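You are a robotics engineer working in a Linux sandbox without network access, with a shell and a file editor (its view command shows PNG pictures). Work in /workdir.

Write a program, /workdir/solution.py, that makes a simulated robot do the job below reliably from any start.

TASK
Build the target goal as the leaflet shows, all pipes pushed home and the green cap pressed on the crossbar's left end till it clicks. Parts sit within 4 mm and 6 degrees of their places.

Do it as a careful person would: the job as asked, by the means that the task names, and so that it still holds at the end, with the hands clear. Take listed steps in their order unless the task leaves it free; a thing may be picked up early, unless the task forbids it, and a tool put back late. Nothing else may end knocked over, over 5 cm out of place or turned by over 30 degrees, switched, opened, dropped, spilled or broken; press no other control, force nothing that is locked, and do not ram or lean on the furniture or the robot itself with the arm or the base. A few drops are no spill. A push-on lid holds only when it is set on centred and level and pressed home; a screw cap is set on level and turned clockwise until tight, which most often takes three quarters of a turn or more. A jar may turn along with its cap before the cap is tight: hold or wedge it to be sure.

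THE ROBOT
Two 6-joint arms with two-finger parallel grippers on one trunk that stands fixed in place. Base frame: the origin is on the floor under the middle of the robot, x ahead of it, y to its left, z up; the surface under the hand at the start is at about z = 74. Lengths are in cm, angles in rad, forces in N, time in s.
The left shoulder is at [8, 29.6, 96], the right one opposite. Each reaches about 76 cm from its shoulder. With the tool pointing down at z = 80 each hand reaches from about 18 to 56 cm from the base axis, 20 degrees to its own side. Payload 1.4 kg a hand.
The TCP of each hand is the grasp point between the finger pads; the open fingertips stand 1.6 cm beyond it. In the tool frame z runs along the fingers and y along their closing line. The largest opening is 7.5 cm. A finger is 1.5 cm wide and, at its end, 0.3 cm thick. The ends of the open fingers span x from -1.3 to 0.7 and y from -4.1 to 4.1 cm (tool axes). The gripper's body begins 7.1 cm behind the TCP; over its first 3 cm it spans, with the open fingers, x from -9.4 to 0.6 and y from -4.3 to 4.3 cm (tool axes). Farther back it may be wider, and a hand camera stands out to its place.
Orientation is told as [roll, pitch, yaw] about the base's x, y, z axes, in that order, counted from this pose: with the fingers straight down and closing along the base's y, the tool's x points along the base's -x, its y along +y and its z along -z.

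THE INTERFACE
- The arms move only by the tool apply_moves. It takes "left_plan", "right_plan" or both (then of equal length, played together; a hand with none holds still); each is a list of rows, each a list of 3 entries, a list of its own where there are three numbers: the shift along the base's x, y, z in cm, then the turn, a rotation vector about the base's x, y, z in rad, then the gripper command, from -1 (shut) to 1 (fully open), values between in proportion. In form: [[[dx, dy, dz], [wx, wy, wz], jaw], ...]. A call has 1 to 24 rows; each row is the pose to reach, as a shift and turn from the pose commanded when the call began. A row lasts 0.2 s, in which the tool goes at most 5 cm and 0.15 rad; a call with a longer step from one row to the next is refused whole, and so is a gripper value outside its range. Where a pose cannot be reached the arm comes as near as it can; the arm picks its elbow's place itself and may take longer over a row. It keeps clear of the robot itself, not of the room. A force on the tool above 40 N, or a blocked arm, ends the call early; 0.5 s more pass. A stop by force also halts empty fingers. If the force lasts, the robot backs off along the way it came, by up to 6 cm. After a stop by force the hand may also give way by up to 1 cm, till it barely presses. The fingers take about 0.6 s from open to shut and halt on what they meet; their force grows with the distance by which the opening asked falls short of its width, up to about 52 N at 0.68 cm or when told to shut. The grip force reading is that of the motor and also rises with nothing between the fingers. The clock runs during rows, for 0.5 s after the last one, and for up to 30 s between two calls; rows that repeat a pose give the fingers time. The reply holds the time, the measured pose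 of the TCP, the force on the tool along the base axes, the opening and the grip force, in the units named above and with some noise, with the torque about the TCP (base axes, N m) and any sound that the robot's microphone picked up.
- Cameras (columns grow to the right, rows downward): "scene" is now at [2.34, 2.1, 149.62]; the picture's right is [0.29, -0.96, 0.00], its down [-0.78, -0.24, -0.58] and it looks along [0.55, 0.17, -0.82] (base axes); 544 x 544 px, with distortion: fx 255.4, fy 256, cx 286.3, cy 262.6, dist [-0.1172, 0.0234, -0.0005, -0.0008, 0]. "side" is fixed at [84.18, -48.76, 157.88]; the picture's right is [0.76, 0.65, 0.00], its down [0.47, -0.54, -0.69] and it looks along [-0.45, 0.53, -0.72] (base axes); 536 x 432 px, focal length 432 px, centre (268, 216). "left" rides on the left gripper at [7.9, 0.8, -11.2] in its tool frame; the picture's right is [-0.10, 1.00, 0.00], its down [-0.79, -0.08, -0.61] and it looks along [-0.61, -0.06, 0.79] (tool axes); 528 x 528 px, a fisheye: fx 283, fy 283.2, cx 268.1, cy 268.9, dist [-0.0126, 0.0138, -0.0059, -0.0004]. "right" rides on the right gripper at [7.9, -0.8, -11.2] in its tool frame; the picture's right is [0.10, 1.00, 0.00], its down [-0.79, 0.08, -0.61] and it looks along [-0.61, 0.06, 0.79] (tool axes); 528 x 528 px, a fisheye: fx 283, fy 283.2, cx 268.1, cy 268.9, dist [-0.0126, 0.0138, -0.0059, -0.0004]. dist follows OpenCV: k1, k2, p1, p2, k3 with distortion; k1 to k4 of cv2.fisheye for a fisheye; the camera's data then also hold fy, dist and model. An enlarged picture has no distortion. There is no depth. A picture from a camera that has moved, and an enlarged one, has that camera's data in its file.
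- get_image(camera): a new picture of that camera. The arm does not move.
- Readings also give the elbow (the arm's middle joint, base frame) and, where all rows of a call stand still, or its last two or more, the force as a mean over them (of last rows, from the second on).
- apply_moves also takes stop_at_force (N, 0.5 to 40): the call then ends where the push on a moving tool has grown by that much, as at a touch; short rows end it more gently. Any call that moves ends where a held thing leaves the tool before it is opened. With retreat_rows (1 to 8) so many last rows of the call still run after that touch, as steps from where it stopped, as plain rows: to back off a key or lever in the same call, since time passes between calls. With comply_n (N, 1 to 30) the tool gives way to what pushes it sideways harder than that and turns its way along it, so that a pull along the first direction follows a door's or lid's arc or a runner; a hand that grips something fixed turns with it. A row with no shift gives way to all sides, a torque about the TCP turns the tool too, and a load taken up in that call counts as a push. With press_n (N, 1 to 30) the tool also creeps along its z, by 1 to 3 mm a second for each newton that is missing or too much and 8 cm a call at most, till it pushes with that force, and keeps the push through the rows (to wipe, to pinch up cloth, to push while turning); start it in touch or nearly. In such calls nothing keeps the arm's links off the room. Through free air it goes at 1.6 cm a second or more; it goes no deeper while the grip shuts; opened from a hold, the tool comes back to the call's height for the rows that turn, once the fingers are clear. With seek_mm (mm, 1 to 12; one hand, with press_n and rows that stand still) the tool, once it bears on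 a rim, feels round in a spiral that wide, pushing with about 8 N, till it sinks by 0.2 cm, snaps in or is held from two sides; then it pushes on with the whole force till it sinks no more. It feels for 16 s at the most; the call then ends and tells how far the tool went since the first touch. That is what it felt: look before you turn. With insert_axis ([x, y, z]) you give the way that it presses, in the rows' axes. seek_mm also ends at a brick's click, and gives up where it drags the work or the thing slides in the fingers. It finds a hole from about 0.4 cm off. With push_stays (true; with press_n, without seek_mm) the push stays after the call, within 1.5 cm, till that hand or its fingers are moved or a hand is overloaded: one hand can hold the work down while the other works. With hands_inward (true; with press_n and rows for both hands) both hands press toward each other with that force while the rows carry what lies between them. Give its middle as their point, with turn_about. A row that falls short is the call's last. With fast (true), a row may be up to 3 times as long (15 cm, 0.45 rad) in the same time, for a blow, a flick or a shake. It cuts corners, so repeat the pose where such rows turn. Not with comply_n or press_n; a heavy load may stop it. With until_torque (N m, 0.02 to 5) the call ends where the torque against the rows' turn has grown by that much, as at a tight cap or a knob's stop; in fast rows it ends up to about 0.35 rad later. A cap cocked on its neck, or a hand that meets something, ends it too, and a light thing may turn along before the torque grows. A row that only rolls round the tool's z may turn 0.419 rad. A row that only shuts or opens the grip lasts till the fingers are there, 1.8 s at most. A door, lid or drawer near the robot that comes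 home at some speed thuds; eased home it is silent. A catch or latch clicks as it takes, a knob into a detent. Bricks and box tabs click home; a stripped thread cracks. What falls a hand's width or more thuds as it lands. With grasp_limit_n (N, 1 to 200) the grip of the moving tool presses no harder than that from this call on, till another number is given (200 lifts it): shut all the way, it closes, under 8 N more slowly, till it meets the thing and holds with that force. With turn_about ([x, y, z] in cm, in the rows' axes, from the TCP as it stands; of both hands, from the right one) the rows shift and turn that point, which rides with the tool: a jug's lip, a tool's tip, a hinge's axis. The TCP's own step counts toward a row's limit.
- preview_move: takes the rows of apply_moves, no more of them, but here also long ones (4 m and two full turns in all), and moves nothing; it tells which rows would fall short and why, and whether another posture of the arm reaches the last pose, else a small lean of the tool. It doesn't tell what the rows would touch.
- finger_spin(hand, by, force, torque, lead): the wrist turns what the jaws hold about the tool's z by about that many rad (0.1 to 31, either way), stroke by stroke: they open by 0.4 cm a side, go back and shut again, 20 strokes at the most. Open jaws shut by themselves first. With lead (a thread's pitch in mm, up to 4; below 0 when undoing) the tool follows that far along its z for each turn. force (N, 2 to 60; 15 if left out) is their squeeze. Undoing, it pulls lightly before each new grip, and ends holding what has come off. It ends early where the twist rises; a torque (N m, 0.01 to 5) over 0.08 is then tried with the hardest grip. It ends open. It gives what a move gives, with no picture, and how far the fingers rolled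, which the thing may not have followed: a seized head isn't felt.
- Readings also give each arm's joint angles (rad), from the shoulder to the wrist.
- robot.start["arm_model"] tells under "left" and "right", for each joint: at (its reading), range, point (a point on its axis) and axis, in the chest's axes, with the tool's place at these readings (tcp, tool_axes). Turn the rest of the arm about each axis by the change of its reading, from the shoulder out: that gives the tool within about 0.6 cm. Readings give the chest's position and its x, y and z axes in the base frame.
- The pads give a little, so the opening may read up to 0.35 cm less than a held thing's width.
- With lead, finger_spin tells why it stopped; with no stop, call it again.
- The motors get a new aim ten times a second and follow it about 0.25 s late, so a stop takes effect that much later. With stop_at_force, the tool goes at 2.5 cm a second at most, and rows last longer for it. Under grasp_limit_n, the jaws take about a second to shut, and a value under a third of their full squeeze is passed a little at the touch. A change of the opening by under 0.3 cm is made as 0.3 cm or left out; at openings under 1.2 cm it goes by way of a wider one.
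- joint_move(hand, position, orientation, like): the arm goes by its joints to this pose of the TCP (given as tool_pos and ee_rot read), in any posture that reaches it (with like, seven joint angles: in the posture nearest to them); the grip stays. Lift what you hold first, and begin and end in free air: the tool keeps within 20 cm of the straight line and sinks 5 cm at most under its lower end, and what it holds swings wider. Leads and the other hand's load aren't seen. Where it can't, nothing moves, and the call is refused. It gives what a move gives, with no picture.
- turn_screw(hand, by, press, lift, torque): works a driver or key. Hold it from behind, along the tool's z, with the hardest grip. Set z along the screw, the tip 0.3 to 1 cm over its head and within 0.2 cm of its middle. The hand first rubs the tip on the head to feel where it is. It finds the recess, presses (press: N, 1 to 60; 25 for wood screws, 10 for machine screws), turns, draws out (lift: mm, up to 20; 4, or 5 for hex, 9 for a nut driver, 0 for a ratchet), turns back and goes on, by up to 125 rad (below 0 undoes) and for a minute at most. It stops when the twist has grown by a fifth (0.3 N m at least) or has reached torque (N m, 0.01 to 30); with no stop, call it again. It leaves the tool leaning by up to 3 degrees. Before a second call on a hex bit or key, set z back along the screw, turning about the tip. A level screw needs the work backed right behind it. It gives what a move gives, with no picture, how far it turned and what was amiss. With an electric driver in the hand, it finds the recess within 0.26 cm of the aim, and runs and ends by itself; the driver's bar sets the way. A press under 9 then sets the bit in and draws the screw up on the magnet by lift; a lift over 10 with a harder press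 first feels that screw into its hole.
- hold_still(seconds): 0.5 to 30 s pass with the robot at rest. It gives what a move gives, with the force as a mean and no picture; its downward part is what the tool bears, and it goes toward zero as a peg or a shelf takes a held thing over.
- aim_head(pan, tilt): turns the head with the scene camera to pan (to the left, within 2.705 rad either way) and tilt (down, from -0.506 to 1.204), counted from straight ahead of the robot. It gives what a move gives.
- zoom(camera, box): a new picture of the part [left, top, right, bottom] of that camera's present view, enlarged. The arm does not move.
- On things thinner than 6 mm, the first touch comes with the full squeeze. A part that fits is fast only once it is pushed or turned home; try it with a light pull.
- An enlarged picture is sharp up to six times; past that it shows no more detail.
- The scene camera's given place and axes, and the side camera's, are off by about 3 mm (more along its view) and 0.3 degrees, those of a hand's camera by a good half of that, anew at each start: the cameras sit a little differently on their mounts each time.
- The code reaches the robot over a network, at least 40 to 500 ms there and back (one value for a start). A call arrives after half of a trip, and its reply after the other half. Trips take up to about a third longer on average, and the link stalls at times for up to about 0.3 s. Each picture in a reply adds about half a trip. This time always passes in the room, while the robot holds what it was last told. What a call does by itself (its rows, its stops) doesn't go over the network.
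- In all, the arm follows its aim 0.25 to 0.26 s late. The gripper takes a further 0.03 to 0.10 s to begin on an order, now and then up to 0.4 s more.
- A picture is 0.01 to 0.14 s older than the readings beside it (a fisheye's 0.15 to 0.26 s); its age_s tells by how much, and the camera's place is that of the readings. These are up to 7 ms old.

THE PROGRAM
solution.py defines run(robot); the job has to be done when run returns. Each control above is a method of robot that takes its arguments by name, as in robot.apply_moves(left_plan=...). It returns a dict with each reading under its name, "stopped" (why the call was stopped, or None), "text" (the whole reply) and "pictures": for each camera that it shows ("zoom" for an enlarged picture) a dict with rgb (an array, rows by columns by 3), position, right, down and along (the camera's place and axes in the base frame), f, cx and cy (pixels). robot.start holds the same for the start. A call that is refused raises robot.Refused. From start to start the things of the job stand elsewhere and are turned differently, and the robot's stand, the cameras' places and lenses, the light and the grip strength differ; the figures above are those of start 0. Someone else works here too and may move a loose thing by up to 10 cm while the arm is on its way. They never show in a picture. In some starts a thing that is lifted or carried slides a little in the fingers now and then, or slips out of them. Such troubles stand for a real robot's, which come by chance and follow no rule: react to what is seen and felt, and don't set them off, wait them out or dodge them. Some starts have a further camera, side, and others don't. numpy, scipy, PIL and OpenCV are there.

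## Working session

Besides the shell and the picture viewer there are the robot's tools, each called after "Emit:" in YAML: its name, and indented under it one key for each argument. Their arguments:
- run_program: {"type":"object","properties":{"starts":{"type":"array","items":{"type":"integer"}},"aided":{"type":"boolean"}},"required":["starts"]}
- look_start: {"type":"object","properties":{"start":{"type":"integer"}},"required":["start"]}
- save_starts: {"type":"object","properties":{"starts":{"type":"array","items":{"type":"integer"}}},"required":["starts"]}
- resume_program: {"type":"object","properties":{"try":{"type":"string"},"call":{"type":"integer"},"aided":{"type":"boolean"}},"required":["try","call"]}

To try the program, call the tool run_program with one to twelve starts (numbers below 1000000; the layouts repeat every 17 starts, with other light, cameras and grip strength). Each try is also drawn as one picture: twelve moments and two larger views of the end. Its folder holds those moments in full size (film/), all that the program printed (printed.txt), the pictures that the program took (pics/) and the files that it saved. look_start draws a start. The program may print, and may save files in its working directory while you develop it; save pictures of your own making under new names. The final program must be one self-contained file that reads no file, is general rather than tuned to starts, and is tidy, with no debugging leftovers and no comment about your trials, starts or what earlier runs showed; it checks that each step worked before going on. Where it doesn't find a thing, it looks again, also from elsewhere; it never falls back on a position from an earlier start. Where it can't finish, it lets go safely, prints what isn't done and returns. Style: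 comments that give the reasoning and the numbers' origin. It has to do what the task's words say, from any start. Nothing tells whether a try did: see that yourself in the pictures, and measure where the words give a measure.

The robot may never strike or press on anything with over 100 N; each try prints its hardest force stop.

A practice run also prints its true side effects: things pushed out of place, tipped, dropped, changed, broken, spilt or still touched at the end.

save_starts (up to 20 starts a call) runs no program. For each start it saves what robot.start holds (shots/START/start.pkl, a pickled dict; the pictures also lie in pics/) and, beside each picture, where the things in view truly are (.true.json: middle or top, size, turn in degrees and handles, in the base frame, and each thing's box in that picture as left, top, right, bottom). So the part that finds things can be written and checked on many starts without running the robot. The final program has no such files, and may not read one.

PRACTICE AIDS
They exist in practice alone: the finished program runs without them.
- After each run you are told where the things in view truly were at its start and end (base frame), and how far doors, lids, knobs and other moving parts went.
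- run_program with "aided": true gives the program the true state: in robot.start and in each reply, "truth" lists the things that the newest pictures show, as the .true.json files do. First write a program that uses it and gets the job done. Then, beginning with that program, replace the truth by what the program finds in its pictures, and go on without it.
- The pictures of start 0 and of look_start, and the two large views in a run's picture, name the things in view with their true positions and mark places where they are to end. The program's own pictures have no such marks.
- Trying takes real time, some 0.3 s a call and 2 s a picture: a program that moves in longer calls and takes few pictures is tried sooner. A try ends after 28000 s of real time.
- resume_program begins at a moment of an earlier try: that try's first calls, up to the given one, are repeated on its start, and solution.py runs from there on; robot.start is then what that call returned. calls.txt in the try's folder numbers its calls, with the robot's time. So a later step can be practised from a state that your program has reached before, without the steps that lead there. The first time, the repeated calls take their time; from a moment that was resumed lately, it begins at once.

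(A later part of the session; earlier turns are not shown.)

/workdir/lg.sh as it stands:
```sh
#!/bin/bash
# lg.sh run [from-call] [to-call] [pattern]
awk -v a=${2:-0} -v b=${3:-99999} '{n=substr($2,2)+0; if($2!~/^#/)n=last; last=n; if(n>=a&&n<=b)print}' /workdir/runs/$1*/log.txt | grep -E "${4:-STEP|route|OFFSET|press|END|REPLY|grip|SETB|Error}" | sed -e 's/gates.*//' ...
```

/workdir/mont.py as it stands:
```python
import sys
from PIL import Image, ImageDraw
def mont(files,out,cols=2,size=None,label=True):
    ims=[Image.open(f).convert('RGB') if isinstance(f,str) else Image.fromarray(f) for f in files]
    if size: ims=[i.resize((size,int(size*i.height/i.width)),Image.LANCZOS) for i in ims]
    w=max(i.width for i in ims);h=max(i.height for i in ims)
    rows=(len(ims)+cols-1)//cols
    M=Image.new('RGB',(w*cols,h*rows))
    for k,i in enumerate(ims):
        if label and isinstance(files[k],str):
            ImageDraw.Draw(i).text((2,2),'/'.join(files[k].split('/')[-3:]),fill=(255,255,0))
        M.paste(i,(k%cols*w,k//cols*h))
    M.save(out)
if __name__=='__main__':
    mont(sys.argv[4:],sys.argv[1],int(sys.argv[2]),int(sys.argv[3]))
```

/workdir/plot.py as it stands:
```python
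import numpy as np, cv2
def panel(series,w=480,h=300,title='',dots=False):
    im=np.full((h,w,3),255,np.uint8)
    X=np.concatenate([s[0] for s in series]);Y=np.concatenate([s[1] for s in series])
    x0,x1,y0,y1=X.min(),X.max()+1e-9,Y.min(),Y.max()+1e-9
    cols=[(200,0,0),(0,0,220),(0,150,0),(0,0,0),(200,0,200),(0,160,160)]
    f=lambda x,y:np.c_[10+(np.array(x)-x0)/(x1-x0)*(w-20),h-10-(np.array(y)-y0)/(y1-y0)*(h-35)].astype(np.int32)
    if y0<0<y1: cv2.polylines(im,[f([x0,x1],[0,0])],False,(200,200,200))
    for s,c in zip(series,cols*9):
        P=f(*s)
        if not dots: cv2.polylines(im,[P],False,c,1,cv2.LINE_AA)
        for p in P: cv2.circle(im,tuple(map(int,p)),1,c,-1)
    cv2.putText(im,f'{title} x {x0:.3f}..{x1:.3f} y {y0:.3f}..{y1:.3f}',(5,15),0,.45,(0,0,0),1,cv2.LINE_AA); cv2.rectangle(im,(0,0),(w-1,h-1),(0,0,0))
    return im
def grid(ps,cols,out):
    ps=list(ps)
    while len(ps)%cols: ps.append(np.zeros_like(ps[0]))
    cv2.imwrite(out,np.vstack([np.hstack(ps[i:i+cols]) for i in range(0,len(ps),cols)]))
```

Emit:
run_program:
  starts: [58,63]
  aided: true

```text
start 58: the program ran to its end; ended at 1938 s after 1016 calls; force stops 0; side effects: none; picture: runs/020_start58/film.png
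truly, at the start (base frame, cm): goal frame middle [58.7, -6.1, 76.9], turned -90.0 degrees; long pipe middle [46.3, 22.6, 76.9], turned -90.0 degrees; short pipe middle [64.8, 22.6, 76.9], turned -90.0 degrees; post pad middle [39.6, 34.8, 80.1], turned 162.0 degrees; tee fitting middle [41.8, -28.0, 77.3], turned -90.0 degrees; slip cap middle [58.7, -32.5, 75.7], turned 1.0 degrees; long pipe middle [46.3, 17.1, 76.9], turned -90.0 degrees; short pipe middle [64.8, 17.1, 76.9], turned -90.0 degrees; post pad middle [44.8, 42.0, 79.5], turned -136.0 degrees; tee fitting middle [49.3, -28.0, 77.3], turned -90.0 degrees; slip cap middle [64.9, -29.4, 75.7], turned -172.0 degrees; net panel middle [54.8, -43.5, 78.6], turned 0.0 degrees; yellow target middle [54.8, -36.5, 78.4], turned -90.0 degrees; blue target middle [64.8, -36.5, 80.4], turned -90.0 degrees; orange target middle [44.8, -36.5, 78.4], turned -90.0 degrees; crossbar middle [54.8, 28.1, 76.9], turned -90.0 degrees
truly, at the end (base frame, cm): goal frame middle [58.7, -6.1, 76.9], turned -90.0 degrees; long pipe middle [52.6, -18.4, 85.4], turned 62.0 degrees; short pipe middle [64.6, -18.6, 83.4], turned -115.0 degrees; post pad middle [52.8, 6.5, 85.4], turned 55.0 degrees; tee fitting middle [52.5, -18.1, 94.2], turned -90.0 degrees; slip cap middle [64.6, -18.6, 89.2], turned 105.0 degrees; long pipe middle [52.7, 6.4, 85.4], turned 133.0 degrees; short pipe middle [64.8, 6.3, 83.4], turned -65.0 degrees; post pad middle [52.5, -18.4, 85.4], turned 150.0 degrees; tee fitting middle [52.5, 6.4, 94.2], turned -90.0 degrees; slip cap middle [64.8, 6.3, 89.2], turned -86.0 degrees; net panel middle [64.7, -6.1, 83.9], turned 90.0 degrees; yellow target middle [58.2, 0.7, 78.2], turned -90.0 degrees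; blue target middle [58.2, -6.1, 80.2], turned -90.0 degrees; orange target middle [58.2, -12.9, 78.2], turned -90.0 degrees; crossbar middle [52.5, -5.7, 95.3], turned 180.0 degrees
missing [] setbacks [969]

start 63: the program ran to its end; ended at 630 s after 361 calls; force stops 0; side effects: none; picture: runs/020_start63/film.png
truly, at the start (base frame, cm): goal frame middle [53.6, 9.9, 76.9], turned -104.0 degrees; long pipe middle [36.6, 37.9, 76.9], turned -89.0 degrees; short pipe middle [55.1, 38.1, 76.9], turned -89.0 degrees; post pad middle [42.7, 57.4, 79.5], turned -167.0 degrees; tee fitting middle [31.8, -13.0, 77.3], turned -90.0 degrees; slip cap middle [45.7, -13.9, 75.7], turned 87.0 degrees; long pipe middle [36.6, 32.4, 76.9], turned -89.0 degrees; short pipe middle [55.1, 32.6, 76.9], turned -89.0 degrees; post pad middle [50.2, 57.1, 79.5], turned 171.0 degrees; tee fitting middle [39.3, -13.0, 77.3], turned -90.0 degrees; slip cap middle [52.3, -13.0, 75.7], turned -90.0 degrees; net panel middle [44.8, -28.5, 78.6], turned 0.0 degrees; yellow target middle [44.8, -21.5, 78.4], turned -90.0 degrees; blue target middle [54.8, -21.5, 80.4], turned -90.0 degrees; orange target middle [34.8, -21.5, 78.4], turned -90.0 degrees; crossbar middle [45.0, 43.5, 76.9], turned -89.0 degrees
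truly, at the end (base frame, cm): goal frame middle [53.6, 9.9, 76.9], turned -104.0 degrees; long pipe middle [36.6, 37.9, 76.9], turned -89.0 degrees; short pipe middle [56.3, -3.6, 83.4], turned -168.0 degrees; post pad middle [42.7, 57.4, 79.5], turned -167.0 degrees; tee fitting middle [31.8, -13.0, 77.3], turned -90.0 degrees; slip cap middle [56.3, -3.6, 89.2], turned 111.0 degrees; long pipe middle [36.6, 32.4, 76.9], turned -89.0 degrees; short pipe middle [62.5, 20.5, 83.4], turned 101.0 degrees; post pad middle [50.2, 57.1, 79.5], turned 171.0 degrees; tee fitting middle [39.3, -13.0, 77.3], turned -90.0 degrees; slip cap middle [62.5, 20.5, 89.2], turned -112.0 degrees; net panel middle [59.3, 8.4, 83.9], turned 75.0 degrees; yellow target middle [44.8, -21.5, 78.4], turned -90.0 degrees; blue target middle [54.8, -21.5, 80.4], turned -90.0 degrees; orange target middle [34.8, -21.5, 78.4], turned -90.0 degrees; crossbar middle [45.0, 43.5, 76.9], turned -89.0 degrees
GAVE UP no way to bring the yellow target to its place
missing ['yellow target', 'blue target', 'orange target', 'pad', 'pad', 'crossbar', 'long pipe', 'long pipe', 'tee', 'tee', 'green cap'] setbacks [192, 196, 350, 352, 354, 356]
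```

```bash
cd /workdir; W=200 ./lg.sh 020*58 0 2000 'STEP|route|END|stopped|SETB|LOST|snap' ; ./lg.sh 020*58 1012 2000 'TRUE'
```

```text
#25 STEP 0 short pipe
#27 route short pipe [64.23 16.75 76.59] pick left at[-0.1 0. 9.1] z[-0.9 0. -0.5] x[-0.5 0. 0.9] w2.1 1.6s
#38 route short pipe [64.54 16.84 81.13] pass at[-0.1 0. 8.7] z[ 1. 0. -0.3] x[-0.3 0. -1. ] w2.1 0.5s
#53 route short pipe [35.51 2.6 86.73] fit 0.4s
#87 END [ 0.01 -0.03 -0.02] [ 0.16 0.15 -0. ]
#88 STEP 1 short pipe
#89 route short pipe [64.4 22.18 76.66] pick left at[-0.1 0. 9.1] z[-0.9 0. -0.5] x[-0.5 0. 0.9] w2.1 0.7s
#100 route short pipe [64.47 22.15 81.01] pass at[-0.1 0. 6.3] z[ 0.7 0. -0.7] x[-0.7 0. -0.7] w2.1 0.3s
#119 route short pipe [45.34 0.22 90.83] fit 0.2s
#167 END [-0.01 0.01 -0.04] [ 0.61 -0.23 0. ]
#168 STEP 2 net
#173 route net [ 54.62 -43.72 78.28] pick right at[ -0.2 -12.8 4.1] z[ 0.5 0.5 -0.7] x[-0.5 -0.5 -0.7] w2.9 0.7s
#183 route net [ 54.22 -43.52 85.68] fit 0.4s
#221 END [-0.01 0.02 -0.01] [ 0.03 0.15 -0.09]
#222 STEP 3 black cap
#226 route black cap [ 64.67 -29.61 75.37] pick right at[-0.9 0. 2.3] z[ 0.6 0. -0.8] x[-0.8 0. -0.6] w2.8 1.4s
#243 route black cap [ 64.71 -29.55 79.49] put 0.9s
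#249 route black cap [44.67 -6.3 75.07] pick left at[-1. 0. 2.2] z[ 0.7 0. -0.7] x[-0.7 0. -0.7] w2.8 1.1s
#266 route black cap [44.6 -6.99 79.52] fit 0.5s
#296 END [0.11 0.02 0.03] [-0.14 0.12 0. ]
#297 STEP 4 black cap
#298 route black cap [ 58.54 -32.77 75.36] pick right at[-1. 0. 2.3] z[ 0.7 0. -0.7] x[-0.7 0. -0.7] w2.8 0.8s
#308 route black cap [ 58.68 -32.78 79.7 ] fit 0.4s
#337 END [ 0.05 0.22 -0. ] [-0.44 -0.11 0. ]
#338 STEP 5 yellow target
#342 route yellow target [ 54.68 -36.77 78.13] pick right at[-0.1 0. 4.9] z[ 0.7 0. -0.7] x[-0.7 0. -0.7] w5.4 0.2s
#354 route yellow target [ 54.6 -36.74 82.26] fit 0.1s
#383 END [ 0.01 -0.02 0.01] [ 0.15 -0.15 0.37]
#384 STEP 6 orange target
#385 route orange target [ 44.68 -36.69 78.17] pick right at[-0.2 0. 4.9] z[ 0.6 0. -0.8] x[-0.8 0. -0.6] w5.4 0.2s
#397 route orange target [ 44.86 -36.51 82.59] fit 0.1s
#425 END [0.09 0.02 0.02] [-0.04 -0.37 -0. ]
#426 STEP 7 blue target
#427 route blue target [ 65.64 -36.69 80.13] pick right at[-0.1 0. 8.9] z[ 0.7 0. -0.7] x[-0.7 0. -0.7] w5.4 0.1s
#440 route blue target [ 65.45 -36.61 84.25] fit 0.1s
#468 END [-0.01 -0.05 0.01] [0.03 0.04 0.03]
#469 STEP 8 long pipe
#470 route long pipe [46.15 16.72 76.68] pick left at[-0.1 0. 8.7] z[-0.9 0. -0.5] x[-0.5 0. 0.9] w2.1 0.9s
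#483 route long pipe [45.96 16.81 80.97] fit 0.3s
#524 END [-0.05 -0.04 -0.01] [-0.04 0.38 0. ]
#525 STEP 9 long pipe
#526 route long pipe [46.17 22.23 76.65] pick right at[-0.1 0. 8.7] z[-0.9 0. -0.5] x[-0.5 0. 0.9] w2.1 1.0s
#539 route long pipe [46.08 22.08 81.05] fit 0.4s
#577 END [ 0.08 -0.08 -0.04] [ 0.14 0.24 -0. ]
#578 STEP 10 pad
#579 route pad [39.54 34.6 79.91] pick left at[-0.1 0. 7.4] z[ 0.7 0. -0.7] x[-0.7 0. -0.7] w4.0 1.1s
#593 route pad [39.53 34.71 84.31] fit 1.0s
#627 END [ 0.01 -0.09 0.03] [ 0.03 0.04 -0. ]
#628 STEP 11 pad
#629 route pad [44.7 41.75 79.29] pick left at[-0.2 0. 7.4] z[ 0.5 0. -0.9] x[-0.9 0. -0.5] w4.0 1.1s
#640 route pad [44.61 41.66 83.96] put 0.9s
#646 route pad [44.51 -6.45 79.44] pick right at[-0.1 0. 7.4] z[ 0.7 0. -0.7] x[-0.7 0. -0.7] w4.0 1.5s
#658 route pad [44.71 -6.45 83.55] fit 0.9s
#688 END [-0.19 -0.02 0.02] [-0.06 0.21 0. ]
#689 STEP 12 tee
#690 route tee [ 49.19 -28.2 76.96] pick right at[-0.2 0. 3.7] z[ 0.3 0. -1. ] x[-1. 0. -0.3] w4.4 1.0s
#702 route tee [ 49.27 -28.11 81.29] put 0.9s
#708 route tee [44.45 -6.33 76.77] pick left at[-0.1 0. 3.7] z[ 0.7 0. -0.7] x[-0.7 0. -0.7] w4.4 1.1s
#719 route tee [44.1 -5.33 80.93] fit 0.9s
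#752 END [ 0.05 0.08 -0.03] [-0.37 0.58 0.08]
#753 STEP 13 tee
#754 route tee [ 41.69 -28.19 77. ] pick right at[-0.1 0. 3.7] z[ 0.5 0. -0.9] x[-0.9 0. -0.5] w4.4 1.0s
#767 route tee [ 41.57 -28.1 81.39] fit 0.8s
#807 END [-0.03 0.08 -0.01] [0.02 0.07 0.32]
#808 STEP 14 crossbar
#809 route crossbar [54.77 27.73 76.64] pick left at[-0.1 0. 26.2] z[-0.9 0. -0.5] x[-0.5 0. 0.9] w2.1 0.8s
#819 route crossbar [54.35 27.92 80.35] pass at[-0.7 0. 32.5] z[ 1. 0. -0.3] x[-0.3 0. -1. ] w2.8 0.4s
#833 route crossbar [40.08 3.3 89.73] fit 0.5s
#937 END [-0.14 -0.02 -0.23] [ 0.05 0.25 -0. ]
#938 STEP 15 green cap
#939 route green cap [ 76.64 -33.42 74.82] pick right at[-1.1 0. 2.1] z[ 0.8 0. -0.6] x[-0.6 0. -0.8] w2.8 0.7s
#954 route green cap [ 76.82 -32.92 79.48] pass at[0.7 0. 1.6] z[-1. 0. -0.3] x[-0.3 0. 1. ] w2.8 0.6s
#969 SETBACK the arm fell short
#971 route green cap [35.84 7.32 84.99] fit 0.6s
#1000 REPLY ['heard: snap'] None
#1008 END [-0.01 -0.04 0.02] [-0.35 -0.78 0. ]
#1016 TRUE frame [58.7 -6.1 76.9] -90.0 0 believed [58.55 -6.33 73.8 ]
#1016 TRUE net [6. 0. 9.9] yaw 180.0 tilt 0.0 [ 5.9 13.9] believed [5.98 0.09 9.9 ] [-0.26 -0.14 0.12]
#1016 TRUE yellow target [-0.5 6.8 4.2] yaw 0.0 tilt 0.0 [0.4 8.1] believed [-0.49 6.77 4.16] [ 0.17 -0.21 0.11]
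#1016 TRUE blue target [-0.5 0. 6.2] yaw 0.0 tilt 0.0 [ 0.4 12.1] believed [-0.43 -0.05 6.11] [-0.07 -0.02 0.14]
#1016 TRUE orange target [-0.5 -6.8 4.2] yaw 0.0 tilt 0.0 [0.4 8.1] believed [-0.38 -6.78 4.16] [-0.04 -0.1 0.25]
#1016 TRUE pad [-5.9 12.6 11.4] yaw 145.0 tilt 1.0 [ 5.9 17. ] believed [-5.92 12.54 11.38] [-0.13 -0.29 -6.53]
#1016 TRUE pad [ -6.2 -12.3 11.4] yaw 240.0 tilt 1.0 [ 5.9 17. ] believed [ -6.02 -12.38 11.42] [-1.47 -0.06 4.11]
#1016 TRUE short pipe [ 6.1 12.4 9.4] yaw 25.0 tilt 0.0 [ 2.9 15.9] believed [ 5.95 12.49 9.34] [0.13 0.47 4.25]
#1016 TRUE short pipe [ 5.9 -12.5 9.4] yaw -25.0 tilt 0.0 [ 2.9 15.9] believed [ 5.95 -12.55 9.38] [ 0.26 -0.1 1.28]
#1016 TRUE crossbar [-6.2 0.4 21.3] yaw 270.0 tilt 90.0 [19.3 23.4] believed [-6.13 0.53 21.32] [89.4 9.14 -8.66]
#1016 TRUE long pipe [-6. 12.5 11.4] yaw 223.0 tilt 179.0 [ 2.9 19.9] believed [-6.03 12.48 11.38] [ 0.01 0.5 -0.2 ]
#1016 TRUE long pipe [ -6.1 -12.3 11.4] yaw 152.0 tilt 178.0 [ 2.9 20. ] believed [ -6.01 -12.47 11.38] [ 0.34 0.29 -1.12]
#1016 TRUE tee [ -6.2 -12. 20.2] yaw 0.0 tilt 2.0 [17.4 23. ] believed [ -5.95 -12.04 20.05] [-1.07 0.2 0.54]
#1016 TRUE tee [-6.2 12.5 20.2] yaw 0.0 tilt 1.0 [17.5 22.9] believed [-5.98 12.49 20.02] [0.04 0.72 0.19]
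#1016 TRUE black cap [ 5.9 -12.5 15.2] yaw 195.0 tilt 0.0 [14.1 16.3] believed [ 6.03 -12.42 15.07] [-0.23 0.08 6.71]
#1016 TRUE black cap [ 6.1 12.4 15.2] yaw 4.0 tilt 0.0 [14.1 16.3] believed [ 6.07 12.51 15.04] [-0.31 -0.55 -1.46]
```

```bash
cd /workdir && W=200 ./lg.sh 020*63 140 215 'STEP|route|END|stopped|SETB|LOST|OFFSET|press|move'; W=200 ./lg.sh 020*63 330 361 'STEP|route|END|stopped|SETB|LOST|OFFSET|press|move'
```

```text
#140 move right 1 [44.85 -1.96 91.36] err [0.09 0.03 0.01] dq [-13 -3 -40 83 -11 -47] e [ 0 3 0 -8 0 6] F [-0. 0. 0.]
#144 move left 3 [44.39 5.11 91.98] err [0.02 0.02 0.08] dq [ -85 -74 -3 168 -45 -116] e [-1 -2 3 -6 -2 7] F [-1. -0. 1.]
#147 move left 22 [ 23.25 33.06 132.23] err [0.09 0.3 0.01] dq [ -476 -1069 -523 773 929 948] e [-18 4 -2 -1 -6 -10] F [-0. 1. -1.]
#147 route short pipe [44.4 -0.59 90.6 ] fit 0.5s
#148 move right 21 [56.39 -4.33 91.75] err [-0.21 -0.23 -0.08] dq [ 176 460 -1207 1170 964 -467] e [-2 -4 7 7 -2 -5] F [-1. 0. -1.]
#151 move left 28 [55.51 6.86 86.01] err [-0.1 0.05 -0.32] dq [ 383 1609 -185 -447 -1017 -1137] e [-2 5 3 -2 -4 1] F [ 2. -0. 1.]
#154 OFFSET [1.22 0.18 5.11] [ 2.77 -9.24 0. ] 
#156 move right 30 [56.17 -4.51 90.64] err [-0.14 0.08 0.09] dq [ -42 132 -232 180 -152 -122] e [ 2 -3 2 3 -2 0] F [-3. -2. -1.]
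#158 OFFSET [-0.23 -0.31 3.77] [ 2.58 -1.39 0. ] 
#159 move right 17 [56.69 -4.57 90.29] err [ 0.11 -0.33 0.32] dq [ 0 85 -146 71 -23 -76] e [ -7 -10 8 -1 -2 3] F [1. 1. 0.]
#161 OFFSET [-0.26 -0.23 3.66] [ 1.87 -0.79 0. ] 
#162 move right 5 [56.97 -4.4 89.86] err [ 0.27 -0.23 -0.08] dq [ 0 27 -34 0 -19 -65] e [ -6 8 -12 1 0 2] F [-2. -1. -0.]
#164 OFFSET [ 0.01 -0.02 3.2 ] [ 1.67 -1.21 0. ] 
#165 move right 2 [56.72 -4.22 89.3 ] err [ 0.09 -0.03 0.4 ] dq [ 0 16 0 0 0 3] e [-1 -7 -1 0 1 1] F [0. 1. 3.]
#166 press 4 F [-0.7 -0.4 1.8] [ 0.07 -0.17 2.58] [ 1.24 -0.73 0. ] 2.01
#168 OFFSET [-0.03 -0.04 2.64] [ 1.32 -0.81 0. ] 
#169 press 4 F [0.7 0.8 2.2] [-0.03 -0.04 2.64] [ 1.32 -0.81 0. ] 2.01
#170 press 8 F [-0.1 -0.4 5.2] [ 0.3 -0.21 2.6 ] [ 1.23 -0.79 0. ] 2.01
#171 press 12 F [ 0.3 -0. 6.9] [ 0.14 -0.37 1.8 ] [ 0.75 -0.2 0. ] 2.01
#172 press 12 F [-0.3 -0.9 8. ] [ 0.25 -0.44 1.11] [ 0.36 0.07 -0. ] 2.01
#173 press 12 F [ 1.6 0.3 10.1] [ 0.22 -0.38 0.01] [ 0.07 0.33 -0. ] 2.01
#174 press 12 F [-0.3 -0.6 10.1] [ 0.27 -0.45 -0.05] [-0.07 0.27 0. ] 2.01
#175 press 16 F [ 0.7 -0.2 15.8] [ 0.04 -0.31 -0.23] [-0.11 0.37 0. ] 2.01
#176 press 20 F [ 0.1 -0.1 19.3] [-0.27 -0.31 -0.48] [-0.32 0.64 0. ] 2.01
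#177 press 5.0 F [-0.4 -0.2 8. ] [ 0.1 -0.22 0. ] [ 0.02 -0.14 0. ] 2.01
#178 press 0 F [-2.4 -1.9 -3.1] [ 0.5 -0.27 0.29] [ 0.17 -0.43 0. ] 2.01
#182 move right 4 [55.76 -4.61 92.57] err [0.27 0.05 1.19] dq [ 8 -149 126 23 3 7] e [ -1 -14 -16 3 1 -1] F [-2. -2. -0.]
#184 END [0.04 0.09 0.04] [ 0.22 -1.2 0. ]
#185 STEP 2 net
#188 route net [ 44.8 -28.87 78.26] pick right at[ -0.2 -12.8 6.1] z[ 0.5 0.5 -0.7] x[-0.5 -0.5 -0.7] w2.9 0.7s
#190 move left 28 [ 23.44 32.95 131.88] err [ 0.27 0.21 -0.37] dq [ -364 -1620 178 453 1026 1145] e [-3 6 7 2 5 -9] F [-0. -0. -1.]
#192 SETBACK the arm fell short
#194 route net [ 44.82 -28.86 78.26] pick right at[ -0.2 -12.8 4.1] z[ 0.5 0.5 -0.7] x[-0.5 -0.5 -0.7] w2.9 0.7s
#196 SETBACK the arm fell short
#199 route net [ 44.82 -28.85 78.26] pick right at[ -0.2 -12.8 6.1] z[ 0.5 0.5 -0.7] x[-0.5 -0.5 -0.7] w2.9 0.7s
#201 move right 3 [ 29.96 -26.21 83.61] err [ 0.11 -0.01 0.09] dq [ 10 37 14 -47 6 11] e [ 2 5 -6 6 8 9] F [-0. 1. -1.]
#203 move right 5 [ 31.98 -28.35 80.51] err [0.05 0.05 0.09] dq [-137 129 59 -306 -48 -184] e [-1 -4 -2 4 -3 2] F [-1. 0. 0.]
#206 move right 11 [ 31.53 -28.46 88.22] err [-0.39 -0.13 -0.3 ] dq [ -1 -269 -183 451 0 -1] e [ 1 1 8 6 -1 -4] F [-1. 0. -2.]
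#207 route net [ 44.2 -29.08 85.54] fit 0.4s
#209 move right 29 [55.61 -4.5 99.55] err [-0.15 -0.23 -0.36] dq [ 83 811 -1339 62 -736 -1088] e [ 0 2 3 10 9 -1] F [ 0. -1. -1.]
#212 move left 25 [56.49 20.46 92.89] err [ 0.14 -0.03 0.02] dq [ 348 953 915 -1568 -235 -1472] e [-1 4 -6 1 -4 6] F [-0. -0. -0.]
#330 move right 8 [55.95 -4.19 91.7 ] err [ 0.06 0.06 -0.19] dq [ 0 -20 69 -58 -7 -10] e [ 0 8 -8 2 -3 -4] F [ 0. 0. -0.]
#332 OFFSET [-0.04 0.09 2.02] [-0.39 0.65 0. ] 
#333 move right 8 [55.92 -4.26 90.89] err [ 0.1 0.07 -0.01] dq [ 0 -19 68 -53 0 -19] e [ 0 8 -14 7 0 3] F [3. 2. 0.]
#335 OFFSET [-0.02 -0. 1.1 ] [-0.63 0.18 0. ] 
#336 press 4 F [2.6 1.1 1.1] [-0.14 -0.09 0.32] [-0.86 0.58 0. ] 2.73
#337 press 4 F [2.2 0.8 5.1] [ 0.04 0.04 -0.09] [-0.51 0.22 0. ] 2.73
#338 press 8 F [1.7 0.3 7.7] [ 0.02 0.07 -0.36] [-0.34 0.18 0. ] 2.73
#339 press 12 F [ 1.8 0.8 12.7] [ 0.02 0.07 -0.51] [-0.31 0.14 0. ] 2.73
#340 press 3.0 F [-0. -0.4 6.4] [ 0.11 0.1 -0.22] [-0.05 -0.24 0. ] 2.73
#341 press 0 F [0.1 0. 3.7] [ 0.15 0.09 -0.06] [-0. -0.42 0. ] 2.73
#345 move right 4 [54. -5.46 93.66] err [-0.12 0.01 0.09] dq [ -3 -122 59 63 -2 -3] e [ 1 -2 0 5 -2 -4] F [-2. -0. -1.]
#347 END [0.15 0.06 0. ] [-0.45 -0.58 0. ]
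#348 STEP 5 yellow target
#350 SETBACK no way to bring the yellow target to its place
#352 SETBACK no way to bring the yellow target to its place
#354 SETBACK no way to bring the yellow target to its place
#356 SETBACK no way to bring the yellow target to its place
 action, *details = self.route(part, seat)
 File "solution.py", line 1719, in route
 return self.route(part, seat, 0.05)
 File "solution.py", line 1718, in route
#358 move left 29 [ 23.27 32.98 132.33] err [0.09 0.24 0.04] dq [ -546 -1066 -1048 2011 931 1450] e [-17 1 3 -7 -7 -8] F [ 0. -0. -1.]
#360 move right 24 [ 24.47 -33.1 131.39] err [-0.21 -0.2 -0.15] dq [ -629 -1336 163 352 40 86] e [ 7 -1 -2 10 23 6] F [-0. 0. -0.]
```

View /workdir/runs/020_start58/film.png

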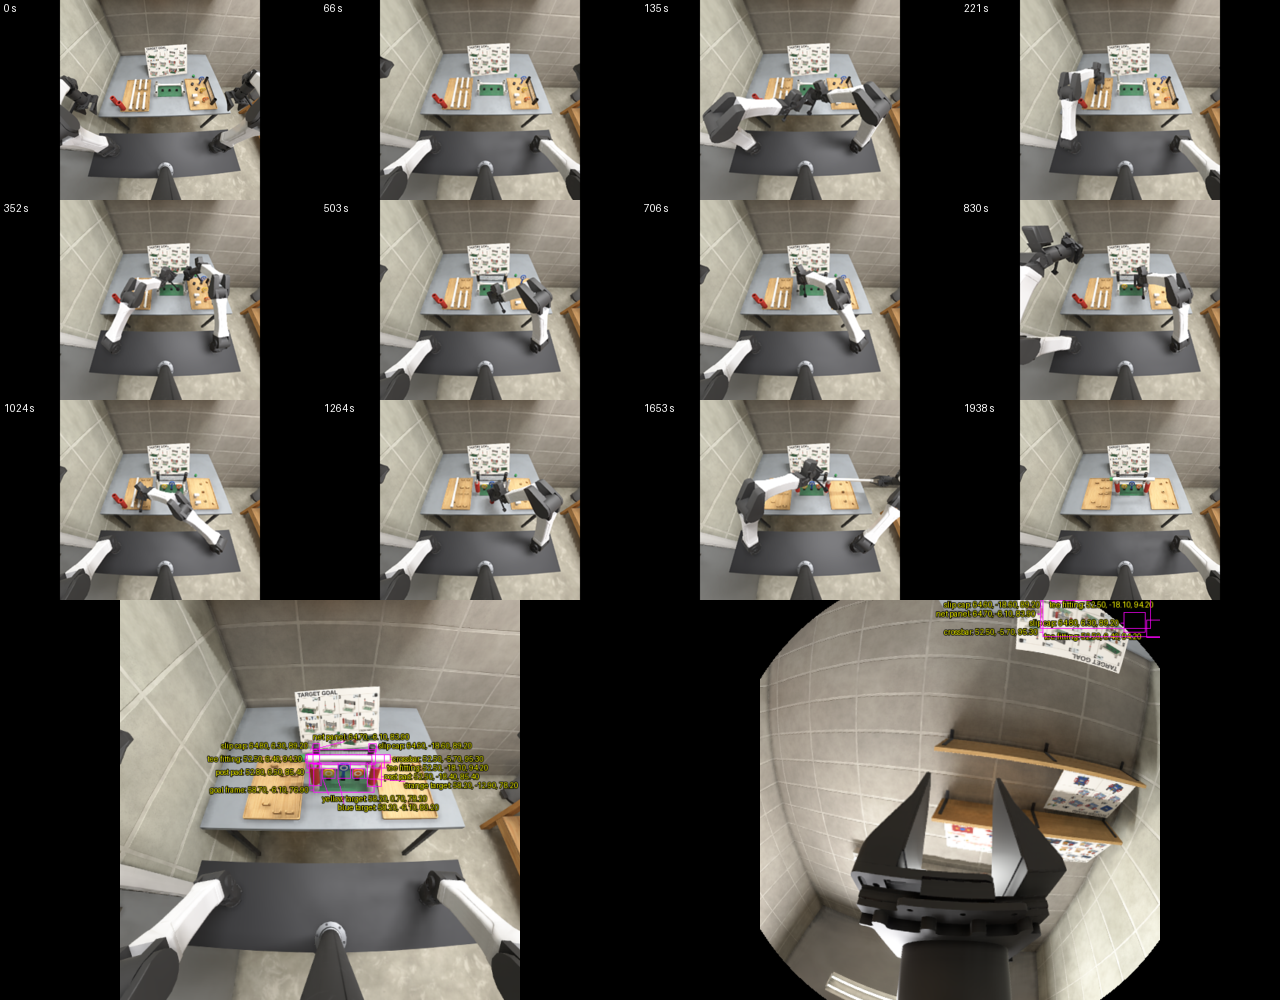

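```bash
cd /workdir && W=110 ./lg.sh 020*58 570 2000 'TRUE (tee|long)' | grep -- ' -12\.' ; W=190 ./lg.sh 020*58 833 1010 'route|END|REPLY|SETB|OFFSET|press|grip|move right'
```

```text
#578 TRUE long pipe [ -6.1 -12.5 11.4] yaw 152.0 tilt 180.0 [ 2.9 19.9] believed [ -5.88 -12.6 11.32] [ 0.13 0
#628 TRUE long pipe [ -6.1 -12.5 11.4] yaw 152.0 tilt 180.0 [ 2.9 19.9] believed [ -5.87 -12.65 11.33] [ 0.1 0
#689 TRUE long pipe [ -6.1 -12.5 11.4] yaw 152.0 tilt 180.0 [ 2.9 19.9] believed [ -5.94 -12.53 11.4 ] [ 0.16 
#753 TRUE long pipe [ -6.1 -12.5 11.4] yaw 152.0 tilt 180.0 [ 2.9 19.9] believed [ -5.95 -12.52 11.4 ] [ 0.15 
#808 TRUE long pipe [ -6.1 -12.5 11.4] yaw 152.0 tilt 180.0 [ 2.9 19.9] believed [ -6.02 -12.48 11.39] [ 0.37 
#808 TRUE tee [ -6.1 -12.5 20.2] yaw 0.0 tilt 1.0 [17.5 22.9] believed [ -6.01 -12.45 20.04] [0.02 0.07 0.32]
#938 TRUE long pipe [ -6.1 -12.3 11.4] yaw 152.0 tilt 178.0 [ 2.9 20. ] believed [ -6.01 -12.46 11.38] [ 0.34 
#938 TRUE tee [ -6.1 -12. 20.2] yaw 0.0 tilt 2.0 [17.5 22.9] believed [ -5.96 -12.13 20.01] [-0.77 0.1 0.6 ]
#1011 TRUE long pipe [ -6.1 -12.3 11.4] yaw 152.0 tilt 178.0 [ 2.9 20. ] believed [ -6.01 -12.47 11.38] [ 0.34
#1011 TRUE tee [ -6.2 -12. 20.2] yaw 0.0 tilt 2.0 [17.4 23. ] believed [ -5.94 -12.09 20.07] [-0.92 0.18 0.59]
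#1016 TRUE long pipe [ -6.1 -12.3 11.4] yaw 152.0 tilt 178.0 [ 2.9 20. ] believed [ -6.01 -12.47 11.38] [ 0.34
#1016 TRUE tee [ -6.2 -12. 20.2] yaw 0.0 tilt 2.0 [17.4 23. ] believed [ -5.95 -12.04 20.05] [-1.07 0.2 0.54]
#833 route crossbar [40.08 3.3 89.73] fit 0.5s
#836 move right 53 [ 51.73 -57.6 94.99] err [-0.06 0.04 -0.67] dq [-2160 685 -1356 1175 -1068 2162] e [ 2 3 14 -9 12 1] F [-2. 2. -2.]
#842 OFFSET [ 0.38 -0.93 23.86] [-0.89 -0.64 0. ] 
#843 move right 12 [ 51.93 -55.36 95.12] err [ 0.09 -0.34 -0.47] dq [ 43 -61 80 0 22 26] e [ -1 14 -11 -3 10 -10] F [ 1. -0. -0.]
#845 OFFSET [-0.2 -0.89 21.47] [-0.7 0.59 0. ] 
#846 move right 3 [ 52.2 -54.29 95.1 ] err [ 0. -0.04 -0.03] dq [19 0 0 20 0 23] e [ 0 0 1 -3 0 -6] F [ 1. 0. -1.]
#848 OFFSET [-0.08 -0.19 20.36] [ 0.6 0.94 -0. ] 
#849 move right 8 [ 51.99 -54.14 95.28] err [ 0.06 -0.15 -0.18] dq [ 0 -43 65 -44 0 14] e [-1 8 -7 0 1 -2] F [ 0. -2. -1.]
#851 OFFSET [ 0.08 -0.31 20.21] [ 0.07 0.28 -0. ] 
#852 move right 1 [ 51.94 -54.18 95.25] err [-0.09 -0.15 -0.13] dq [ 0 0 0 0 -9 0] e [-1 0 0 0 9 -8] F [-1. 1. -1.]
#854 OFFSET [-0.06 -0.54 20.24] [-0.3 0.48 0. ] 
#855 move right 2 [ 51.64 -53.87 95.18] err [-0.12 0.1 -0.04] dq [ 0 0 0 16 0 11] e [ 0 0 0 8 0 -4] F [-0. 1. -1.]
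#857 OFFSET [-0.27 0.03 19.93] [ 0.87 0.24 -0. ] 
#858 move right 2 [ 51.98 -53.93 95.27] err [ 0. 0.08 -0.32] dq [ 3 0 -13 -7 0 0] e [ 2 0 11 -10 2 0] F [-1. 0. -2.]
#860 OFFSET [-0.09 -0.21 20.03] [ 0.23 0.61 -0. ] 
#861 move right 1 [ 51.95 -54.08 95.53] err [-0.04 -0.13 -0.01] dq [ 0 -5 0 0 0 3] e [-2 1 -2 0 0 -3] F [-0. 0. -2.]
#863 OFFSET [-0.06 -0.29 20.18] [-0.28 0.45 0. ] 
#864 move right 1 [ 51.85 -54.14 95.48] err [ 0.01 -0.15 -0.01] dq [0 0 0 8 0 6] e [-2 0 0 -5 2 -1] F [ 1. -0. -1.]
#866 OFFSET [-0.01 0.09 20.22] [ 0.35 0.28 -0. ] 
#867 move right 5 [ 51.86 -53.36 95.48] err [ 0.02 -0.32 -0.18] dq [ 25 -16 0 37 42 14] e [-2 1 2 -9 12 7] F [ 0. 0. -0.]
#868 press 4 F [-0.6 -0.6 -1.8] [-0.17 -0.37 19.09] [-0.13 0.17 0. ] 2.73
#870 OFFSET [ 0.08 -0.64 19.73] [-0.27 -1.22 0. ] 
#871 move right 3 [ 51.95 -53.42 95.76] err [-0.08 -0.09 -0.12] dq [ -9 0 0 -30 -39 -13] e [ 1 0 -2 3 11 -13] F [-0. 0. -1.]
#873 OFFSET [-0.26 -0.76 20.1 ] [-1.19 -0.13 0. ] 
#874 move right 1 [ 52. -53.31 95.86] err [-0.04 -0.05 -0.08] dq [ 0 0 0 0 -13 13] e [ 0 0 0 0 4 -8] F [-1. 0. -1.]
#876 OFFSET [-0.22 -0.34 20.03] [-0.52 0.05 0. ] 
#877 move right 1 [ 51.98 -53.36 95.9 ] err [-0.06 -0.09 -0.01] dq [ 0 0 0 0 -4 9] e [-2 0 0 0 0 -4] F [-1. 2. -1.]
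#879 OFFSET [-0.02 -0.12 20.05] [-0.27 -0.31 0. ] 
#880 move right 3 [ 52.48 -52.53 95.93] err [ 0.03 -0.05 0. ] dq [19 0 0 0 0 6] e [ 0 0 0 -2 1 3] F [-0. 0. -2.]
#882 OFFSET [ 0.04 -0. 19.21] [-0.1 0.32 0. ] 
#883 move right 6 [ 52.16 -49.63 95.67] err [-0.05 -0.1 -0.21] dq [ 46 -110 191 -117 18 60] e [-2 8 -7 9 2 1] F [ 1. -1. -0.]
#884 move right 6 [ 52.2 -46.69 95.79] err [ 0.01 -0.05 -0.08] dq [ 55 -85 131 -83 24 57] e [ 0 1 -1 1 6 3] F [ 1. -2. -0.]
#885 move right 5 [ 52.17 -43.68 95.79] err [ 0.02 0.01 -0.08] dq [ 57 -72 113 -73 22 58] e [ 2 3 -4 5 4 1] F [ 2. -1. -1.]
#886 move right 5 [ 52.26 -40.66 95.88] err [0.15 0.03 0.01] dq [ 61 -66 100 -68 27 64] e [ 4 5 -10 6 5 -3] F [ 1. -0. -1.]
#887 move right 6 [ 52.11 -37.76 95.78] err [ 0.03 -0.1 -0.09] dq [ 63 -61 96 -68 28 71] e [ -1 -1 6 -11 2 2] F [-0. 0. -1.]
#888 move right 5 [ 52.02 -34.93 95.76] err [-0.02 -0.16 -0.11] dq [ 69 -48 69 -51 32 65] e [-2 -1 4 -5 5 0] F [ 1. 0. -1.]
#889 move right 3 [ 52.1 -33.3 95.77] err [ 0.07 0.02 -0.1 ] dq [ 38 -20 26 -20 14 33] e [ 2 4 -3 1 5 2] F [ 1. -0. 0.]
#890 grip right (4.53,) 4.55 0.1
#891 move right 4 [ 49.29 -34.27 99.46] err [-0.04 0.27 0.37] dq [ -56 -106 -7 138 -30 -54] e [ 5 -11 4 -4 -4 0] F [ 0. 1. -0.]
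#894 move right 15 [ 50.8 -35.75 99.36] err [-0. -0.04 0.09] dq [ -51 407 -597 617 -140 -160] e [ -2 -8 11 -12 -3 3] F [-0. 1. 0.]
#896 move right 5 [ 52.21 -33.53 95.66] err [-0.15 0.01 -0.06] dq [ 60 23 109 -173 13 76] e [-1 -4 9 -2 0 1] F [-2. 1. -1.]
#898 grip right (0, 200) 2.76 53.4
#906 OFFSET [-0.07 -0.41 11.21] [-1.11 0.08 0. ] 
#907 move right 9 [ 52.17 -30.41 95.43] err [-0.03 -0.16 -0.03] dq [73 0 0 27 22 88] e [-4 -2 4 -3 0 -1] F [-1. 1. 1.]
#911 OFFSET [-0.11 -0.11 8.34] [-0.23 0.05 0. ] 
#912 move right 4 [ 52.3 -29.08 95.35] err [-0.02 0.03 -0.02] dq [31 0 0 0 6 36] e [ 0 0 1 -1 -1 -3] F [0. 1. 0.]
#916 OFFSET [-0.16 -0.1 6.96] [-0.13 0.32 0. ] 
#917 move right 1 [ 52.34 -28.64 95.32] err [-0. 0.21 -0.02] dq [ 5 0 0 0 0 11] e [5 0 0 0 2 1] F [ 1. 0. -0.]
#921 OFFSET [-0.08 -0.14 6.43] [-0.23 0.15 0. ] 
#922 move right 2 [ 52.37 -28.06 95.34] err [-0.02 -0.03 -0.03] dq [13 0 0 0 0 18] e [ 0 0 0 0 2 -4] F [-0. 1. -0.]
#926 OFFSET [-0.07 -0.06 5.89] [-0.08 0.16 0. ] 
#927 move right 5 [ 52.42 -25.08 95.34] err [ 0.04 0.02 -0.04] dq [ 68 -40 67 -74 11 85] e [ 1 6 -9 8 0 -1] F [ 2. -1. 1.]
#928 move right 5 [ 52.41 -22.21 95.32] err [ 0.01 -0.01 -0.06] dq [ 67 -29 48 -63 15 80] e [ 0 1 1 -2 -1 -2] F [ 1. 0. -0.]
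#929 press 4 F [ 1.1 -1.2 -0.5] [-0.3 0.04 -0.46] [ 0.19 0.41 -0. ] 2.76
#930 press 1.0 F [-0.4 -0.7 0.1] [-0.27 0.01 -0.42] [ 0.15 0.36 -0. ] 2.76
#931 press 0 F [ 0.2 -0.3 -0.1] [-0.19 -0.02 -0.35] [ 0.07 0.28 -0. ] 2.76
#934 grip right (4.56,) 4.55 0.1
#935 move right 3 [ 51.26 -24.19 98.93] err [ 0.11 0.15 -0.03] dq [-59 -44 -81 163 -13 -69] e [ 3 -2 6 -13 -2 5] F [0. 1. 1.]
#937 END [-0.14 -0.02 -0.23] [ 0.05 0.25 -0. ]
#939 route green cap [ 76.64 -33.42 74.82] pick right at[-1.1 0. 2.1] z[ 0.8 0. -0.6] x[-0.6 0. -0.8] w2.8 0.7s
#942 move right 21 [ 72.1 -33.03 78.74] err [0.07 0.01 0.05] dq [ 120 651 -321 -1002 633 -1370] e [ 0 3 -11 10 -2 0] F [ 0. 0. -0.]
#944 move right 5 [ 75.49 -33.39 75.66] err [-0.11 -0. -0.25] dq [ -3 291 -478 186 9 10] e [ 0 -1 9 -4 -1 2] F [-1. -0. 1.]
#946 move right 2 [ 75.72 -33.09 76.16] err [0.15 0.17 0.03] dq [ 7 -54 56 -15 -3 -1] e [ 2 6 -10 -1 -4 -5] F [ 3. 0. -1.]
#948 move right 1 [ 75.77 -33.06 76.48] err [0.18 0.15 0.38] dq [ 1 16 -28 21 -1 10] e [ 2 8 -31 21 1 0] F [ 1. -1. 1.]
#950 move right 1 [ 75.81 -33.38 76.26] err [ 0.22 -0.12 0.28] dq [ 0 -10 41 -28 1 0] e [ -1 10 -27 13 0 -3] F [ 3. 0. -1.]
#952 grip right (0, 200) 2.7 54.4
#953 move right 6 [ 75.93 -32.97 81.18] err [0.18 0.2 0.27] dq [ 0 -69 -40 109 0 0] e [ 3 0 -4 -4 0 0] F [ 1. -0. -1.]
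#954 route green cap [ 76.82 -32.92 79.48] pass at[0.7 0. 1.6] z[-1. 0. -0.3] x[-0.3 0. 1. ] w2.8 0.6s
#957 move right 40 [34.02 8.05 86.55] err [-0.14 -0.06 -0. ] dq [ 1243 -551 811 560 510 -1353] e [ 3 -4 8 -4 2 5] F [ 1. -1. -1.]
#965 grip left (0, 200) 2.78 54.0
#966 grip right (4.5,) 4.5 0.0
#967 move right 4 [31.68 8.63 90.06] err [ 0.11 0.06 -0.23] dq [ 53 -46 -76 156 3 62] e [ 0 7 1 -8 8 -1] F [-0. 1. 0.]
#969 REPLY ['right hand out of reach, approached as far as the arm can: row 6 (row 6: the arm would meet the other arm; short by 1.2 cm and 0.052 rad)'] None
#969 SETBACK the arm fell short
#970 grip left (0, 200) 2.78 54.5
#971 route green cap [35.84 7.32 84.99] fit 0.6s
#977 move right 40 [ 51.27 -25.35 98.71] err [-0.01 -0.03 -0.02] dq [-1435 -67 46 41 -1363 2420] e [ 0 0 -2 4 5 3] F [ 0. 0. -1.]
#979 move right 5 [ 52.24 -22.26 95.8 ] err [-0.05 -0.14 0.09] dq [ 78 10 110 -205 8 112] e [ -3 2 -10 14 3 -13] F [ 1. -0. 1.]
#981 grip right (0, 200) 2.76 53.8
#986 OFFSET [-0.15 0.04 5.72] [ 0.26 -0.27 0. ] 
#989 OFFSET [-0.14 0.38 3.13] [-0.15 -0.02 0. ] 
#992 OFFSET [-0.06 0.08 2.12] [ 0. -0.03 0. ] 
#995 OFFSET [-0.02 0.01 1.29] [ 0.11 0.02 -0. ] 
#996 press 4 F [-0.2 1. -1.4] [ 0.04 0.08 -0.15] [-1.6 1.74 0. ] 2.78
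#997 press 4 F [-1.2 4.2 -2.4] [-0.06 0.07 -0.38] [-1.12 1.04 0. ] 2.78
#998 press 8 F [ 0.3 7.3 -1.8] [ 0.05 0.15 -0.67] [-1.2 0.84 0. ] 2.78
#999 press 12 F [-0.6 11.8 -1.9] [ 0.09 0.19 -0.92] [-1.28 0.92 0. ] 2.78
#1000 REPLY ['heard: snap'] None
#1000 press 16 F [-1. 15.5 -2.6] [ 0.23 0.15 -1.2 ] [-1.54 0.91 0. ] 2.78
#1001 press 4.0 F [-0.8 4.4 -2.7] [ 0.06 -0.04 -0.64] [-0.82 0.34 0. ] 2.78
#1002 press 0 F [-0.3 0.1 -1.8] [-0.08 -0.06 -0.18] [-0.2 -0.03 0. ] 2.78
#1005 grip left (4.58,) 4.58 0.0
#1008 END [-0.01 -0.04 0.02] [-0.35 -0.78 0. ]
#1009 grip right (4.56,) 4.55 0.0
#1010 move right 3 [ 51.23 -25.45 98.49] err [ 0.14 -0.16 -0.34] dq [ -77 -15 -102 198 -9 -111] e [-4 10 2 -8 -8 0] F [-1. 0. -1.]
```

```bash
cd /workdir && python3 - <<'E'
from dev import *
for d,ns in(('runs/020_start58',(969,)),('runs/020_start63',(192,196))):
    calls,M=pickle.load(open(d+'/calls.pkl','rb'))
    for c in calls:
        if c[0] in ns:
            print(c[0],[(k,len(v)) for k,v in c[2].items() if 'plan' in k],[l for l in c[3]['text'].split('\n') if 'reach' in l or 'joint' in l])
E
```

```text
969 [('right_plan', 24)] ['left_joint angles: [0.246, 0.766, 0.0, 1.621, 0.922, 0.548, -0.129]', 'right_joint angles: [1.189, 0.67, 0.0, 1.281, 1.028, 2.08, -1.171]', 'right hand out of reach, approached as far as the arm can: row 6 (row 6: the arm would meet the other arm; short by 1.2 cm and 0.052 rad)', "right joints allow a turn about the tool's z of: [0.0, -0.873]"]
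192 [('right_plan', 19)] ['left_joint angles: [-0.145, -0.557, 0.0, 1.136, 1.335, 1.621, -0.002]', 'right_joint angles: [0.541, -0.148, 0.0, 2.63, 0.377, 2.342, 1.175]', "right hand out of reach, approached as far as the arm can: row 16 (row 16: the arm would meet the robot's body; short by 0.5 cm and 0.0 rad)", "right joints allow a turn about the tool's z of: [0.873, 0.0]"]
196 [('right_plan', 10)] ['left_joint angles: [-0.145, -0.557, 0.0, 1.136, 1.335, 1.621, -0.002]', 'right_joint angles: [0.545, -0.148, 0.0, 2.632, 0.374, 2.34, 1.171]', "right hand out of reach, approached as far as the arm can: row 2 (row 2: the arm would meet the robot's body; short by 0.5 cm and 0.017 rad)", "right joints allow a turn about the tool's z of: [0.873, 0.0]"]
```

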